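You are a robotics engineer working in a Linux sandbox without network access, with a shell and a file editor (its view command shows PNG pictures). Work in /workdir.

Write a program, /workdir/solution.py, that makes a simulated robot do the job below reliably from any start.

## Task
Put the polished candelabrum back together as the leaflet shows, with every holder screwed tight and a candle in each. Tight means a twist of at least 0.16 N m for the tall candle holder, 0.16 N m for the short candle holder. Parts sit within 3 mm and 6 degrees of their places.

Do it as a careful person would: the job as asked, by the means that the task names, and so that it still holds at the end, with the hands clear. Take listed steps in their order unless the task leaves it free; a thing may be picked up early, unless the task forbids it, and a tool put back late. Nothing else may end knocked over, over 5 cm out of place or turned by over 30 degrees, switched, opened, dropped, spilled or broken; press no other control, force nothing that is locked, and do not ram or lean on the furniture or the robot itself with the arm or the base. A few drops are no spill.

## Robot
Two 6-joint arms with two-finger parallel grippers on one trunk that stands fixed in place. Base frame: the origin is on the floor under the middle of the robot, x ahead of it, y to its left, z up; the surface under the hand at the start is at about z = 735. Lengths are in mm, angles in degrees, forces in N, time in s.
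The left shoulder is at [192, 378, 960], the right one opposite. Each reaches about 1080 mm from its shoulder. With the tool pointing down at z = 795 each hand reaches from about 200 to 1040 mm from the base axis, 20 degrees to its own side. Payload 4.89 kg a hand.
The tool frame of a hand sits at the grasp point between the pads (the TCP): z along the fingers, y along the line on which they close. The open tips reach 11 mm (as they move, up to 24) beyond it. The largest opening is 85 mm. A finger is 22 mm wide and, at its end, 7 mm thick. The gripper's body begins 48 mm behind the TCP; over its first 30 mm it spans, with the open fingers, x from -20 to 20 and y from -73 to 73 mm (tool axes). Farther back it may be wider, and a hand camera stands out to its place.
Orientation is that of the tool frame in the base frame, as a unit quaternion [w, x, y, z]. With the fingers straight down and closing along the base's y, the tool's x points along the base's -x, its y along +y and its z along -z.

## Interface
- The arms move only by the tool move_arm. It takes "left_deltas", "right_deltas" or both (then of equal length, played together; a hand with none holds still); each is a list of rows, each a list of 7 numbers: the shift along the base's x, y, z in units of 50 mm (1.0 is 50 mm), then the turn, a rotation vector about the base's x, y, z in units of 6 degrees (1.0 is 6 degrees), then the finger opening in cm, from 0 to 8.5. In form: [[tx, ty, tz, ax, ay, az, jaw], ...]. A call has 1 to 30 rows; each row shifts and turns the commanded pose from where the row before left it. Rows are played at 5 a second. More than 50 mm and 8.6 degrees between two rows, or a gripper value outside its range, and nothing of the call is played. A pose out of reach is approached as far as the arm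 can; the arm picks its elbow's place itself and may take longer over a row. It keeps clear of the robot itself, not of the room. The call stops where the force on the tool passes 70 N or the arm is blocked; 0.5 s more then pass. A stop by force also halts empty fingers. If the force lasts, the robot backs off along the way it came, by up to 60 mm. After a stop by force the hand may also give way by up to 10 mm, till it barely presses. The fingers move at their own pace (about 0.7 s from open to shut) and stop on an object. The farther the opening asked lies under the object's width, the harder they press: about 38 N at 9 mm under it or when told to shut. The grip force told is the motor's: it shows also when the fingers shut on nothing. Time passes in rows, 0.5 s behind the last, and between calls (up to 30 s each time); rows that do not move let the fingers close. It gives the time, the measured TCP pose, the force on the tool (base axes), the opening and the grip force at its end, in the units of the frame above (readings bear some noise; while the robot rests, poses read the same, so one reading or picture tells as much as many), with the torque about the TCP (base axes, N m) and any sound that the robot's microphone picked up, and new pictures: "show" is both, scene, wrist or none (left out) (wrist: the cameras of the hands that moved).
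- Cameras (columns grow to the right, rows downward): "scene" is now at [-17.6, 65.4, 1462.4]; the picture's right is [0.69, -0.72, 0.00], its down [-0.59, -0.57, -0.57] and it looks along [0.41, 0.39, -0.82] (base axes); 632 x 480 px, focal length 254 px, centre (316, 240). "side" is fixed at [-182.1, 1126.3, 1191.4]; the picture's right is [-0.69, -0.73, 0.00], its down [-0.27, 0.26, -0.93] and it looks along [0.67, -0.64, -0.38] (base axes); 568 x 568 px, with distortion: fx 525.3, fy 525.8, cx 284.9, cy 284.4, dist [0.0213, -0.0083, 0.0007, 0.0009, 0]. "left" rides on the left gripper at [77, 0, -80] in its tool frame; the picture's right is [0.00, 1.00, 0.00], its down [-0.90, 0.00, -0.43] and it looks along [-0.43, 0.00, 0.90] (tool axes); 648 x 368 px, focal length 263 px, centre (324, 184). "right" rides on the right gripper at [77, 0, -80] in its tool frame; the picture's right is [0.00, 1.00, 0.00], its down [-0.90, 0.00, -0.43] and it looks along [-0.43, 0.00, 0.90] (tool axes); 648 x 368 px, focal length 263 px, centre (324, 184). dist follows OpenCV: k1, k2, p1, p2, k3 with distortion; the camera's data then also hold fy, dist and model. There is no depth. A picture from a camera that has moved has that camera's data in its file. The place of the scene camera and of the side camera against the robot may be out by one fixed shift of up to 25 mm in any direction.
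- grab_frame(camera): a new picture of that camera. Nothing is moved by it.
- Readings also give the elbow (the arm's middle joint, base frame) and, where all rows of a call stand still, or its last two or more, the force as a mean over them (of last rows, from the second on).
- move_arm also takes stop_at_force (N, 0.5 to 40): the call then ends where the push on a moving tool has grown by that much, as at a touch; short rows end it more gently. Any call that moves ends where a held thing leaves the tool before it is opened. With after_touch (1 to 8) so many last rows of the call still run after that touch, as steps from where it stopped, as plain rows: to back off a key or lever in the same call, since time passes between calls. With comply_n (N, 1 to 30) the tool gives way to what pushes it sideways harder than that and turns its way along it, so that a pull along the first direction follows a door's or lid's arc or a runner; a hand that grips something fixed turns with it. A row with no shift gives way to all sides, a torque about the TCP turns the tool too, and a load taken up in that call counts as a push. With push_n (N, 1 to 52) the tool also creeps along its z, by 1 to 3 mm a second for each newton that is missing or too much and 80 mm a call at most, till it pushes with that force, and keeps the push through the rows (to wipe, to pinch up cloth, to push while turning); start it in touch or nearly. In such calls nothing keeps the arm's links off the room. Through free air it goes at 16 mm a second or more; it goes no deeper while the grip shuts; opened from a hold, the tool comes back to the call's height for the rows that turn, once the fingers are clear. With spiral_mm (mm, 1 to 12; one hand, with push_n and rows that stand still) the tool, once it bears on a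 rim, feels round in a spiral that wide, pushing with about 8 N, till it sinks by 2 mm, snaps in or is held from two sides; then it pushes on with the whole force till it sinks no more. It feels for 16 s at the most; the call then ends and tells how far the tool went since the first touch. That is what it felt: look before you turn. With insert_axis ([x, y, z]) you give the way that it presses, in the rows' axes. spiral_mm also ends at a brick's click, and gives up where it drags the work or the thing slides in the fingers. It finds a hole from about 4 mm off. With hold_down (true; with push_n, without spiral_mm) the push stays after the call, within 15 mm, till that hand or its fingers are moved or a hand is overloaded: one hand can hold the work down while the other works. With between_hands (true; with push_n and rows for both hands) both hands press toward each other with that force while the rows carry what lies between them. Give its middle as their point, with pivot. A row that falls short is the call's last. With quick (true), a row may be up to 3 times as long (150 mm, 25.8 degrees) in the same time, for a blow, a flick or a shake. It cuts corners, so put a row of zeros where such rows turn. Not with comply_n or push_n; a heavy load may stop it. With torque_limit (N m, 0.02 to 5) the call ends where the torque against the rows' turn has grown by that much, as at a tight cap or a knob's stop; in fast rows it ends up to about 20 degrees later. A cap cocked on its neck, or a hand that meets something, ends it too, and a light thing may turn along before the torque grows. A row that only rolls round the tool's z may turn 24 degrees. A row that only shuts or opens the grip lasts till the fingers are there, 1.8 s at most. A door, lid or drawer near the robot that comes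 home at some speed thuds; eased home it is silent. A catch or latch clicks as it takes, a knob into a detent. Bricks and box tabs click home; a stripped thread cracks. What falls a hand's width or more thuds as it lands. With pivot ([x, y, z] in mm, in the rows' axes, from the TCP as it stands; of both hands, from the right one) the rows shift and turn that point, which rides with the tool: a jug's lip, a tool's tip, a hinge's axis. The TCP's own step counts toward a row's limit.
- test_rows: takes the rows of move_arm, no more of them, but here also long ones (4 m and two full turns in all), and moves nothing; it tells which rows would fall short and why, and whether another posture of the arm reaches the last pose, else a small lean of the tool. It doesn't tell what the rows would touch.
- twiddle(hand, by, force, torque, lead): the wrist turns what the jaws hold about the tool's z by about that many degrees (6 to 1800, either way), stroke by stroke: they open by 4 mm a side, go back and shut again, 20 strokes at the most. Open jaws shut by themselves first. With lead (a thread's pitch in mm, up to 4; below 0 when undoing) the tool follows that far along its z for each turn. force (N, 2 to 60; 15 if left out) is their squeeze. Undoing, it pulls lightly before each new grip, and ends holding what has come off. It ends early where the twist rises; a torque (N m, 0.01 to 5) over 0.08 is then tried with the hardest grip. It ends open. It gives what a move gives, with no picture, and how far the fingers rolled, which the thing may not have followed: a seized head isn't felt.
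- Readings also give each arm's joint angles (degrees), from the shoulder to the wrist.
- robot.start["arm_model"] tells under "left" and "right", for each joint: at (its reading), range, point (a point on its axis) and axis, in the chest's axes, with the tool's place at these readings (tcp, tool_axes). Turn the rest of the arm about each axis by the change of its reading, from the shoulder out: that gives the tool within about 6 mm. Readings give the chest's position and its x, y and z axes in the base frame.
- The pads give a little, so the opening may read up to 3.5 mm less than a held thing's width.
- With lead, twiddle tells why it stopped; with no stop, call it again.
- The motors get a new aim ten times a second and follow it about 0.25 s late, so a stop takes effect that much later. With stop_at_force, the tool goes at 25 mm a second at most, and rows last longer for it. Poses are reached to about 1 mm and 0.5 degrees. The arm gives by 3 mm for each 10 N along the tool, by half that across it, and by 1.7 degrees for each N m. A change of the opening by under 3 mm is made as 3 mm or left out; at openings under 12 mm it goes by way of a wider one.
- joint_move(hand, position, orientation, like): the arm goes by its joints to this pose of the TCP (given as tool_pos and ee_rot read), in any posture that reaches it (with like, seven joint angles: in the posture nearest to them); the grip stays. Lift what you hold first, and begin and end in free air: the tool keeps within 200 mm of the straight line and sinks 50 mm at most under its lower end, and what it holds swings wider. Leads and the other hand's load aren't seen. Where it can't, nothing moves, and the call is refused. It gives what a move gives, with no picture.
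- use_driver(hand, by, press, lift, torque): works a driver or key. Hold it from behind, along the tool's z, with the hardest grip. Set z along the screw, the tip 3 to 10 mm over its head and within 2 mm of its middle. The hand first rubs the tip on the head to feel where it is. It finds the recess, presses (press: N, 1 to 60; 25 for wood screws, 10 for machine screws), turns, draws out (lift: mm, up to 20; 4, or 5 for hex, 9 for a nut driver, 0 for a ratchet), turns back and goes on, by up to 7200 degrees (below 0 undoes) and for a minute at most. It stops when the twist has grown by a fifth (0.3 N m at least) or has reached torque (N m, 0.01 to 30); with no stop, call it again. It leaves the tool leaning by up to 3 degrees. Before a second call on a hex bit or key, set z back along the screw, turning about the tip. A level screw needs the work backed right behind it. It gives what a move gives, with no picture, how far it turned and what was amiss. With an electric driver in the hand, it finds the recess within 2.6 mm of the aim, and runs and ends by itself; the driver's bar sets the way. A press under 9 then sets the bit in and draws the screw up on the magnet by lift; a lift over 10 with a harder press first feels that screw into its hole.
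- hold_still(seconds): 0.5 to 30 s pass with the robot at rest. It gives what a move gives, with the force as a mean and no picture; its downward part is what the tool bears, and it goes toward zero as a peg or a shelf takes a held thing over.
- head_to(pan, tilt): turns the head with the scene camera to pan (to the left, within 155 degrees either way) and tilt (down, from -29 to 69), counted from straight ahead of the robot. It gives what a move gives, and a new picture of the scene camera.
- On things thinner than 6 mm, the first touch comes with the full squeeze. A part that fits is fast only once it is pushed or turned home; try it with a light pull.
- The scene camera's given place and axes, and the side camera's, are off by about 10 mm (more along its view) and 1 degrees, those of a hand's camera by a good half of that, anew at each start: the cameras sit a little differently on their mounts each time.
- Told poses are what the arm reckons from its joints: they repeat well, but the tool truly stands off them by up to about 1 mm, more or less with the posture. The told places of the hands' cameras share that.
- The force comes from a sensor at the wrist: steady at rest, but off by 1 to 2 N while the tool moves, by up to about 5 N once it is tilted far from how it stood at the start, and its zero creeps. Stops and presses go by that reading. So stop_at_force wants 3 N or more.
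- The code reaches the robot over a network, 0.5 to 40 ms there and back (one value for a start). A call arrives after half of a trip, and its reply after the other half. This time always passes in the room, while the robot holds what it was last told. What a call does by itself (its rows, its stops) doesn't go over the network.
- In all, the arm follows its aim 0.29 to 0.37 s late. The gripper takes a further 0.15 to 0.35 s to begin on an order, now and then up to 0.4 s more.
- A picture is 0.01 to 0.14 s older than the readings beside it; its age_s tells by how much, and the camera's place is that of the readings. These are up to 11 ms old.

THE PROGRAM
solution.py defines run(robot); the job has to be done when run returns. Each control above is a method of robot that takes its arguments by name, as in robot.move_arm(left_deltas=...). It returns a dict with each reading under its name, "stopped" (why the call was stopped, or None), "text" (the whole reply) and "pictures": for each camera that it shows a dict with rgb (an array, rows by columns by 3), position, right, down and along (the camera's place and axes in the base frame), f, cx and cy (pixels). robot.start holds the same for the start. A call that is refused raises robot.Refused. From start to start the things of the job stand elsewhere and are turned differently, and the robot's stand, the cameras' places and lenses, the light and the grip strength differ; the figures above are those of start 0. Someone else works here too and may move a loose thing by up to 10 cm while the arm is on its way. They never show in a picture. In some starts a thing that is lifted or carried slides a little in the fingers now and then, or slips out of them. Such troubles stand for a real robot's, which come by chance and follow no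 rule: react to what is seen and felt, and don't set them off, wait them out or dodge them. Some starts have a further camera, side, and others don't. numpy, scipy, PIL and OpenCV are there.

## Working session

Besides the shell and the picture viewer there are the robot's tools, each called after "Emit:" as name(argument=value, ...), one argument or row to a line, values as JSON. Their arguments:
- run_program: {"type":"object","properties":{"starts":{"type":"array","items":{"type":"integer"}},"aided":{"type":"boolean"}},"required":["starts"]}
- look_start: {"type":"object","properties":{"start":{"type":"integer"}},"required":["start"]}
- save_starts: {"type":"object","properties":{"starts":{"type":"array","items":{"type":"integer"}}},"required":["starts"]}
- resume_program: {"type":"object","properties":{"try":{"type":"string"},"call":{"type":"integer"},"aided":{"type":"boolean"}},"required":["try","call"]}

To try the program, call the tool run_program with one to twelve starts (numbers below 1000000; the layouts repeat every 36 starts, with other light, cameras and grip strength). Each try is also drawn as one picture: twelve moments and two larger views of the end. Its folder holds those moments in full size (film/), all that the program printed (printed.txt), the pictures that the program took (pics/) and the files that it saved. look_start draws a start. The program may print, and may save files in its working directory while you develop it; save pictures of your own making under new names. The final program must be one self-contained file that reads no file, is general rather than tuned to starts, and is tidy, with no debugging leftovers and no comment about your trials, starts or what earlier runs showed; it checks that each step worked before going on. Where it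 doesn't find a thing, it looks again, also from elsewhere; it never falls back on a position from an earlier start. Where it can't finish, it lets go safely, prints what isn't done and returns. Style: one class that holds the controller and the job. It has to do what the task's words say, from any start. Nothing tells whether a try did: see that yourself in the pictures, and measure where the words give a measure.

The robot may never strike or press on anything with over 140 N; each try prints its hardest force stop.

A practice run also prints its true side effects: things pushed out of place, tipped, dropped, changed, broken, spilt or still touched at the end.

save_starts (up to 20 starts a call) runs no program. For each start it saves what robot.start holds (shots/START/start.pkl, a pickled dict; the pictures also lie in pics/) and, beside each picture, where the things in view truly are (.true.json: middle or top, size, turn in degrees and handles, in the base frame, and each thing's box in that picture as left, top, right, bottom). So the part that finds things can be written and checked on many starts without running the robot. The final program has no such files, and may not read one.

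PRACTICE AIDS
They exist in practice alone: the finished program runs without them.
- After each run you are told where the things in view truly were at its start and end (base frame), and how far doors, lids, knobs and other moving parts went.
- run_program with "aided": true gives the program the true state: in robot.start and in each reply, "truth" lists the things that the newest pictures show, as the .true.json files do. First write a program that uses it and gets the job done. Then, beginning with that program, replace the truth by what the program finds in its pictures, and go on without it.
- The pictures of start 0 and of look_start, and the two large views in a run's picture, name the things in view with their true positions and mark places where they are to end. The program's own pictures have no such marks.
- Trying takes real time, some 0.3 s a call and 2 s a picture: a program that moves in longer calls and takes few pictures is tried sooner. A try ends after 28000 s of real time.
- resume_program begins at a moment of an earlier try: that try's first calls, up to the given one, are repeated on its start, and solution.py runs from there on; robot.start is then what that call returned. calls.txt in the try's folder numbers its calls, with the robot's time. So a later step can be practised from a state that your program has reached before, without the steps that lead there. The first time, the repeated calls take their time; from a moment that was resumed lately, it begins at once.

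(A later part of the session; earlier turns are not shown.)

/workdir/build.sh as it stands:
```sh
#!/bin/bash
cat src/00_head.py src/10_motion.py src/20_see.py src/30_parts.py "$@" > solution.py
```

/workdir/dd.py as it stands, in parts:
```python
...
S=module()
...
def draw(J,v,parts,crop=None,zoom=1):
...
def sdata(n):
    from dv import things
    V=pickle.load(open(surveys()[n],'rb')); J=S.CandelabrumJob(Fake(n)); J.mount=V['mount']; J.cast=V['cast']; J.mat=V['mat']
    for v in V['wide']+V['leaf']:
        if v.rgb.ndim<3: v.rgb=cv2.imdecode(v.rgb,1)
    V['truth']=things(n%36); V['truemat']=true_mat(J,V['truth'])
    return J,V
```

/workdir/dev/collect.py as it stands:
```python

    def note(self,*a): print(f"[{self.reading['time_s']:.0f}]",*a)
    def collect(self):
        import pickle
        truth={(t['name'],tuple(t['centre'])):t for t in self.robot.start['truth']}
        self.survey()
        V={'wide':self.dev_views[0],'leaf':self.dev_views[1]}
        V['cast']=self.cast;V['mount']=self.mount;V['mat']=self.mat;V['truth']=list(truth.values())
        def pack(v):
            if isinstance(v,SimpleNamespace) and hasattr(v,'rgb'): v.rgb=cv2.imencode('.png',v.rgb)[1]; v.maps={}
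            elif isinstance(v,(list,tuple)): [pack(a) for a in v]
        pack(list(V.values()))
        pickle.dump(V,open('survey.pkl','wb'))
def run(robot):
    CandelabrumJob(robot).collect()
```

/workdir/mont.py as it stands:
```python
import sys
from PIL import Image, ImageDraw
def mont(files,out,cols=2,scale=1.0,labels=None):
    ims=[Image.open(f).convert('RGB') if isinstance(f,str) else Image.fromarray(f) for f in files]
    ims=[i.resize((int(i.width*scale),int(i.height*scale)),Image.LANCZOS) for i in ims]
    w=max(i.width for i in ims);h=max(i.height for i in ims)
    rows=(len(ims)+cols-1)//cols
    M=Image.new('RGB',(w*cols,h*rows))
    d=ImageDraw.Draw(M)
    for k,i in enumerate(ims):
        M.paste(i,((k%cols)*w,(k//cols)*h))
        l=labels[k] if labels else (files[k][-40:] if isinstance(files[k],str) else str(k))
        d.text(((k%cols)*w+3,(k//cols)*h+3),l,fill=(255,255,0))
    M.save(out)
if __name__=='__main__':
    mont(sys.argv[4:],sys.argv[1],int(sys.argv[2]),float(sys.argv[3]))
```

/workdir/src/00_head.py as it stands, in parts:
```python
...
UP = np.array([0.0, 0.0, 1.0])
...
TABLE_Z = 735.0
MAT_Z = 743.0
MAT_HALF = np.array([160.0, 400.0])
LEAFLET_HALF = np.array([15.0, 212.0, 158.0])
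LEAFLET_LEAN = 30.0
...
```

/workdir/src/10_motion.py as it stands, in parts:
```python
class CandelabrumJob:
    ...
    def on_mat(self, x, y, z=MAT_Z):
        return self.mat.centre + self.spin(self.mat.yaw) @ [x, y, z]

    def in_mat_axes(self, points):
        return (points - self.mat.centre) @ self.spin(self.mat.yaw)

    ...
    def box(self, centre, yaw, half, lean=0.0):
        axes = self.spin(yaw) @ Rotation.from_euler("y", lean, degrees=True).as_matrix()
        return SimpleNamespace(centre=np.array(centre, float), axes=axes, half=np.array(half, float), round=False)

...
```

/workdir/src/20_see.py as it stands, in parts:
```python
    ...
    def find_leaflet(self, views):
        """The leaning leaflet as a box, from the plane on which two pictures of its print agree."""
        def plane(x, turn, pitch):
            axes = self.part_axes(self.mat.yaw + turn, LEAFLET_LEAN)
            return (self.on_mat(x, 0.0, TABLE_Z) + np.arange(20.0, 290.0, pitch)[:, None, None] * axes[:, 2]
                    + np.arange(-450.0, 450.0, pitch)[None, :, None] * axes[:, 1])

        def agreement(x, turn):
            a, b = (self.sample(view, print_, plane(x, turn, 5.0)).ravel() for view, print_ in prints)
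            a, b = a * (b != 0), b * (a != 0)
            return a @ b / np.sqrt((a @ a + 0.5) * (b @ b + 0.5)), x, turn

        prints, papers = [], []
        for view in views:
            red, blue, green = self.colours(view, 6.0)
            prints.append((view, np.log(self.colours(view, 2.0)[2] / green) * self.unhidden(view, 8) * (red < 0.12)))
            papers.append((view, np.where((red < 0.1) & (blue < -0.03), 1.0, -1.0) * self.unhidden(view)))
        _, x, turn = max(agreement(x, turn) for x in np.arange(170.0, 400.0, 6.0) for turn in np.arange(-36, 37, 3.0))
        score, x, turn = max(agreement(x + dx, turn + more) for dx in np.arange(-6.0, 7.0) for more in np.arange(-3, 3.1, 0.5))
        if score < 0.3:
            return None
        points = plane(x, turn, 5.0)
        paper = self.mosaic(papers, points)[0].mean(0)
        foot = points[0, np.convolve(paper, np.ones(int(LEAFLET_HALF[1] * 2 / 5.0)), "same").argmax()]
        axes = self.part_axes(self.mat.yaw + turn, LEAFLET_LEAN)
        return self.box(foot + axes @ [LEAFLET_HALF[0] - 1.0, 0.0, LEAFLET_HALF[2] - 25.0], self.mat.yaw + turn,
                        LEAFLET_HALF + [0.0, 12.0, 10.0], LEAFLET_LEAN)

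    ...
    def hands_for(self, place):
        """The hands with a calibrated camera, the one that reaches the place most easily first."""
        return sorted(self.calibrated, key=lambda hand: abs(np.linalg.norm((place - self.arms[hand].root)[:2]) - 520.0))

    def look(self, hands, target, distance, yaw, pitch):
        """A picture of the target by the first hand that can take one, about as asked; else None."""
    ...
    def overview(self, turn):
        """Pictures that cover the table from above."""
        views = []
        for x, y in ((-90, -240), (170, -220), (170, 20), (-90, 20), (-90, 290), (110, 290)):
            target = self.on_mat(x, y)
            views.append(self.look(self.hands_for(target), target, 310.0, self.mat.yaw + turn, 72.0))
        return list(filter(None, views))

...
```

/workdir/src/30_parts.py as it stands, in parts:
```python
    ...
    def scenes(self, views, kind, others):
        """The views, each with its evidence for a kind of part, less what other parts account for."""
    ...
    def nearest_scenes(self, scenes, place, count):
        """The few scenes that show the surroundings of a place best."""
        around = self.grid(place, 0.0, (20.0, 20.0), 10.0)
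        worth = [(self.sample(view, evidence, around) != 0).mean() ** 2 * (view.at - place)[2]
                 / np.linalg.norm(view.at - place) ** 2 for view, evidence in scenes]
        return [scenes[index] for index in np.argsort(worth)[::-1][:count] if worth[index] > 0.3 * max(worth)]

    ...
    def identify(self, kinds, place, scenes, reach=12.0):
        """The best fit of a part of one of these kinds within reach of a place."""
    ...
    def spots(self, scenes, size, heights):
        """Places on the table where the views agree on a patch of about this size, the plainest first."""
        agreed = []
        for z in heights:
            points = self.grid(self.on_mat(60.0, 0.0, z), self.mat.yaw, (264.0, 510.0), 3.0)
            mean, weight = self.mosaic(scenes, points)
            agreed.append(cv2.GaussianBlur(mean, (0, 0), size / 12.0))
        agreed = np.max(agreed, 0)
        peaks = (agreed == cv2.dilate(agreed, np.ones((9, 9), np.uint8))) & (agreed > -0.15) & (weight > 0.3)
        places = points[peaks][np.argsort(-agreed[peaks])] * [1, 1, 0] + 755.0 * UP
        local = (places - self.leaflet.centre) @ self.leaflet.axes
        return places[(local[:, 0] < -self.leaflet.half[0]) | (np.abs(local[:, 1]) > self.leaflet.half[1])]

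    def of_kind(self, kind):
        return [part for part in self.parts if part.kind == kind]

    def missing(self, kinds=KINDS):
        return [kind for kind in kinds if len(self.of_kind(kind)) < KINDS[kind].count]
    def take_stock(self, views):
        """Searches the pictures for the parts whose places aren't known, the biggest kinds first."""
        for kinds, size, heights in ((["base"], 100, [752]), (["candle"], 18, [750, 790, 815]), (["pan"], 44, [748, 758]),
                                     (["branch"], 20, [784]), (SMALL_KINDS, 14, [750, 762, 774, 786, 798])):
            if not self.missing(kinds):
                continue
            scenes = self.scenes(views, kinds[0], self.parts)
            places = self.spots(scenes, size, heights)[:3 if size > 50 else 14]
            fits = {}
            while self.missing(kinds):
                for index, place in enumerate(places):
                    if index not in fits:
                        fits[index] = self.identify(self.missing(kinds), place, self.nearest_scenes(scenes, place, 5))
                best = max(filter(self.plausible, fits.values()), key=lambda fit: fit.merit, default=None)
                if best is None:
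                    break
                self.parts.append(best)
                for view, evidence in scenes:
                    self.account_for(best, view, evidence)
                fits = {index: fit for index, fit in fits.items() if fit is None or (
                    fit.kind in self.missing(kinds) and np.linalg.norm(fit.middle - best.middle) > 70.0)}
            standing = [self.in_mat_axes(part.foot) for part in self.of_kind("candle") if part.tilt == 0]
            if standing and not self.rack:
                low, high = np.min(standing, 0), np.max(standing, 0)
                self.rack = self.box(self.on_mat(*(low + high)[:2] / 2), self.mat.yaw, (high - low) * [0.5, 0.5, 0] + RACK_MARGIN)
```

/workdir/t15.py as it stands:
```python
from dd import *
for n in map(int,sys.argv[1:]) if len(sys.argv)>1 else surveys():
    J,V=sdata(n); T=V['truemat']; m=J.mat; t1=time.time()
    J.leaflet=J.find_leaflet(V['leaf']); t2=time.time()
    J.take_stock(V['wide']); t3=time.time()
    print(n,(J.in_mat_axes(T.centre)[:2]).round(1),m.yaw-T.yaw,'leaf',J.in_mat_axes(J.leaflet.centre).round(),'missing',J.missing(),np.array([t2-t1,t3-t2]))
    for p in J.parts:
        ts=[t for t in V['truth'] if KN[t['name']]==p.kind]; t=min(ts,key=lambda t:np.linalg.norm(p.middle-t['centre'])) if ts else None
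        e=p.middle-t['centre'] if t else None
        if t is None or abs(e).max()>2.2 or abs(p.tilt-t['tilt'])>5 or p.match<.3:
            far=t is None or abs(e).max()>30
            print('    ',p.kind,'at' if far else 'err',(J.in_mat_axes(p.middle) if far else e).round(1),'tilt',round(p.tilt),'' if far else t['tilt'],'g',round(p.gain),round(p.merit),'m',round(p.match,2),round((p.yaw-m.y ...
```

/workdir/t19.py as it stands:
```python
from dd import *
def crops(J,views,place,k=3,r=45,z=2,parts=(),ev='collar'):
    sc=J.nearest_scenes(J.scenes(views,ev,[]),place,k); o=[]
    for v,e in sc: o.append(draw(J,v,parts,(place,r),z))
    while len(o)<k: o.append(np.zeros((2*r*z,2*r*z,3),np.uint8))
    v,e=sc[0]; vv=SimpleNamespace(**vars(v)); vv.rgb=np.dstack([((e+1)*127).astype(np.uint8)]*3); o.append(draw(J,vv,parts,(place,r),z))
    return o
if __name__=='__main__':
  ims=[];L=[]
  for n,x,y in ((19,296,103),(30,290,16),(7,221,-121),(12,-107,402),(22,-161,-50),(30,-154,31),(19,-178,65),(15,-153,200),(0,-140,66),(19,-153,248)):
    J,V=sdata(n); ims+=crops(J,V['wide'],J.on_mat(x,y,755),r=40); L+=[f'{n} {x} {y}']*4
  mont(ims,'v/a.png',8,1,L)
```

```bash
cd /workdir && cat > t20.py <<'EOF'
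from dd import *
from t19 import crops
ims=[];L=[]
for n,x,y in ((19,228,2),(12,217,83),(30,248,0)):
    J,V=sdata(n); J.leaflet=J.find_leaflet(V['leaf']); K=S.SMALL_KINDS; S.SMALL_KINDS=[]
    try: J.take_stock(V['wide'])
    except IndexError: pass
    S.SMALL_KINDS=K
    sc=J.scenes(V['wide'],'collar',J.parts); P=J.spots(sc,14,[750,762,774,786,798]); print(n,J.in_mat_axes(P)[:16,:2].round().tolist())
    pl=J.on_mat(x,y,755); ns=J.nearest_scenes(sc,pl,5)
    for k in ('tall holder',):
        f=J.identify([k],pl,ns); print(f and (J.in_mat_axes(f.middle),f.tilt,f.gain,f.match))
    for v,e in ns[:4]:
        vv=SimpleNamespace(**vars(v)); vv.rgb=np.dstack([((e+1)*127).astype(np.uint8)]*3); ims+=[draw(J,v,[],(pl,50),1),draw(J,vv,[],(pl,50),1)]
    ims+=[np.zeros((100,100,3),np.uint8)]*(-len(ims)%8)
mont(ims,'v/a.png',8,1.5)
EOF
python3 t20.py
```

```text
19 [[-156.0, 405.0], [-114.0, 192.0], [-180.0, 57.0], [-153.0, 249.0], [210.0, -102.0], [-183.0, -57.0], [-204.0, -468.0], [-204.0, -327.0], [90.0, -252.0], [90.0, -312.0], [90.0, -129.0], [90.0, -189.0], [87.0, -354.0], [90.0, -87.0], [-204.0, 90.0], [-108.0, -501.0]]
(array([229.05,   0.24, 748.6 ]), 82, np.float64(430.1766435957584), np.float64(0.5702489669457055))
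12 [[-141.0, 222.0], [324.0, 498.0], [-105.0, 393.0], [-147.0, 12.0], [-3.0, 510.0], [-111.0, 336.0], [-177.0, -66.0], [36.0, -150.0], [57.0, -150.0], [-39.0, 510.0], [-180.0, -33.0], [165.0, 75.0], [-78.0, 510.0], [93.0, -249.0], [93.0, -192.0], [93.0, -132.0]]
(array([217.79,  84.58, 748.6 ]), 82, np.float64(192.94203353656494), np.float64(0.5925654741090298))
30 [[-147.0, 216.0], [-123.0, 336.0], [-147.0, 261.0], [-159.0, 21.0], [-180.0, 111.0], [201.0, 54.0], [300.0, -318.0], [-204.0, -510.0], [-147.0, -510.0], [267.0, 99.0], [87.0, -132.0], [87.0, -252.0], [90.0, -195.0], [87.0, -309.0], [87.0, -354.0], [87.0, -84.0]]
(array([248.17,   2.62, 748.6 ]), 82, np.float64(47.97082357068305), np.float64(0.4797082357068305))
```

View /workdir/v/a.png

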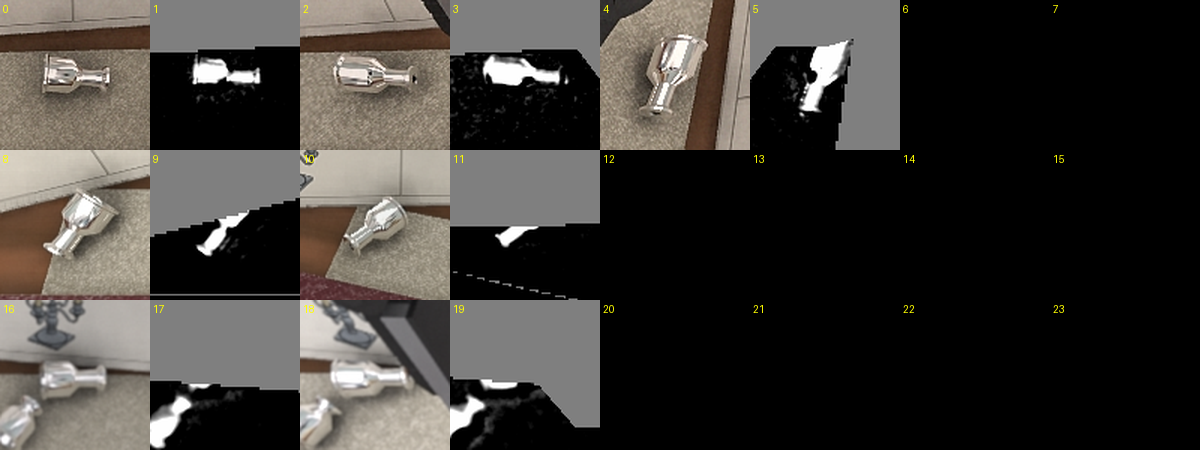

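```bash
cd /workdir && python3 - <<'EOF'
def rep(a,b):
    global s
    assert a in s,a
    s=s.replace(a,b)
s=open('src/30_parts.py').read()
rep('''        agreed = np.max(agreed, 0)
        peaks = (agreed == cv2.dilate(agreed, np.ones((9, 9), np.uint8))) & (agreed > -0.15) & (weight > 0.3)
        places = points[peaks][np.argsort(-agreed[peaks])] * [1, 1, 0] + 755.0 * UP
        local = (places - self.leaflet.centre) @ self.leaflet.axes
        return places[(local[:, 0] < -self.leaflet.half[0]) | (np.abs(local[:, 1]) > self.leaflet.half[1])]
''','''        agreed = np.max(agreed, 0)
        points[..., 2] = MAT_Z + 12.0
        agreed[(self.in_mat_axes(points)[..., 0] < TABLE_FRONT) | (weight < 0.3) | self.behind_leaflet(points)] = -1.0
        peaks = (agreed == cv2.dilate(agreed, np.ones((9, 9), np.uint8))) & (agreed > -0.08)
        return points[peaks][np.argsort(-agreed[peaks])]

    def behind_leaflet(self, points):
        local = (points - self.leaflet.centre) @ self.leaflet.axes
        return (local[..., 0] > -self.leaflet.half[0] - 15.0) & (np.abs(local[..., 1]) < self.leaflet.half[1])
''')
rep("[:3 if size > 50 else 14]","[:3 if size > 50 else 16]")
open('src/30_parts.py','w').write(s)
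s=open('src/20_see.py').read()
rep('''        return self.box(foot + axes @ [LEAFLET_HALF[0] - 1.0, 0.0, LEAFLET_HALF[2] - 25.0], self.mat.yaw + turn,
                        LEAFLET_HALF + [0.0, 12.0, 10.0], LEAFLET_LEAN)''','''        return self.box(foot + axes @ (LEAFLET_HALF * [1, 0, 1] - [0.0, 0.0, 16.0]), self.mat.yaw + turn,
                        LEAFLET_HALF, LEAFLET_LEAN)''')
rep("np.ones(int(LEAFLET_HALF[1] * 2 / 5.0))","np.ones(int((LEAFLET_HALF[1] - 15.0) * 2 / 5.0))")
rep('''        for x, y in ((-90, -240), (170, -220), (170, 20), (-90, 20), (-90, 290), (110, 290)):
            target = self.on_mat(x, y)
            views.append(self.look(self.hands_for(target), target, 310.0, self.mat.yaw + turn, 72.0))''','''        for x, y, pitch in ((-90, -240, 72), (170, -230, 81), (190, -60, 72), (190, 60, 90), (-90, 20, 72),
                            (-90, 290, 72), (110, 290, 72)):
            target = self.on_mat(x, y)
            views.append(self.look(self.hands_for(target), target, 310.0, self.mat.yaw + turn, pitch))''')
open('src/20_see.py','w').write(s)
s=open('src/00_head.py').read()
rep("LEAFLET_HALF = np.array([15.0, 212.0, 158.0])","LEAFLET_HALF = np.array([10.0, 227.0, 160.0])")
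rep("MAT_Z = 743.0\n","TABLE_FRONT = -200.0\nMAT_Z = 743.0\n")
open('src/00_head.py','w').write(s)
EOF
./build.sh dev/collect.py; (python3 t15.py 0 12 15 19 > /tmp/a & python3 t15.py 22 30 33 7 > /tmp/b; wait; cat /tmp/a /tmp/b | grep -v base)
```

```text
0 [-1.3 -2.2] 0.0 leaf [317.  62. 872.] missing [] [ 0.94 15.31]
     short holder at [  49.8 -184.3  757.9] tilt 87  g 537 532 m 0.7 
12 [ 1.5 -1.3] -0.25 leaf [348.  99. 872.] missing [] [ 1.04 18.98]
     short holder err [-14.8  -9.3   2.7] tilt 76 46 g 389 389 m 0.56 
     short holder at [  40.3 -149.5  757.9] tilt 87  g 385 381 m 0.51 
15 [-1.5 -1.4] 0.0 leaf [338.  87. 872.] missing [] [ 1.07 15.52]
     short holder at [ 67.3 -32.3 757.9] tilt 87  g 606 602 m 0.8 
     tall holder err [-0.2 -0.7  1.6] tilt 82 71 g 401 401 m 0.5 
19 [ 1.4 -0. ] 0.0 leaf [369.   8. 872.] missing [] [ 0.96 18.57]
     tall holder at [-203.1 -515.   748.6] tilt 82  g 386 386 m 0.55 
     short holder err [-1.   0.2  0.9] tilt 87 63 g 382 361 m 0.49 
     short holder at [229.9   7.1 749.9] tilt 87  g 292 287 m 0.45 
22 [-2. -2.] 0.0 leaf [354. -54. 872.] missing [] [ 0.94 15.47]
     pan err [  3.   -1.5 -10. ] tilt 0 0 g 1469 1717 m 0.85 
     short holder at [-161.2  -50.2  756. ] tilt 47  g 366 494 m 0.59 
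30 [-0.4  0.5] 0.0 leaf [349. -87. 872.] missing [] [ 0.99 17.59]
     short holder at [205.6  45.4 749.9] tilt 87  g 308 303 m 0.45 
33 [-0.6 -0.4] 0.0 leaf [376. -27. 872.] missing [] [ 1.07 14.87]
     short holder at [129.6  52.1 757.9] tilt 87  g 480 476 m 0.75 
7 [-1.  2.] 0.0 leaf [376. -84. 872.] missing ['collar'] [ 0.96 14.68]
     candle err [ 0.  -2.4 -0.1] tilt 0 0 g 807 807 m 0.4 
     pan err [  2.2  -2.6 -10. ] tilt 0 0 g 1482 1744 m 0.86 
     short holder err [-2.5 -0.5 -0.3] tilt 84 69 g 565 546 m 0.72 
     short holder at [ -62.4 -117.2  757.9] tilt 87  g 537 533 m 0.72 
```

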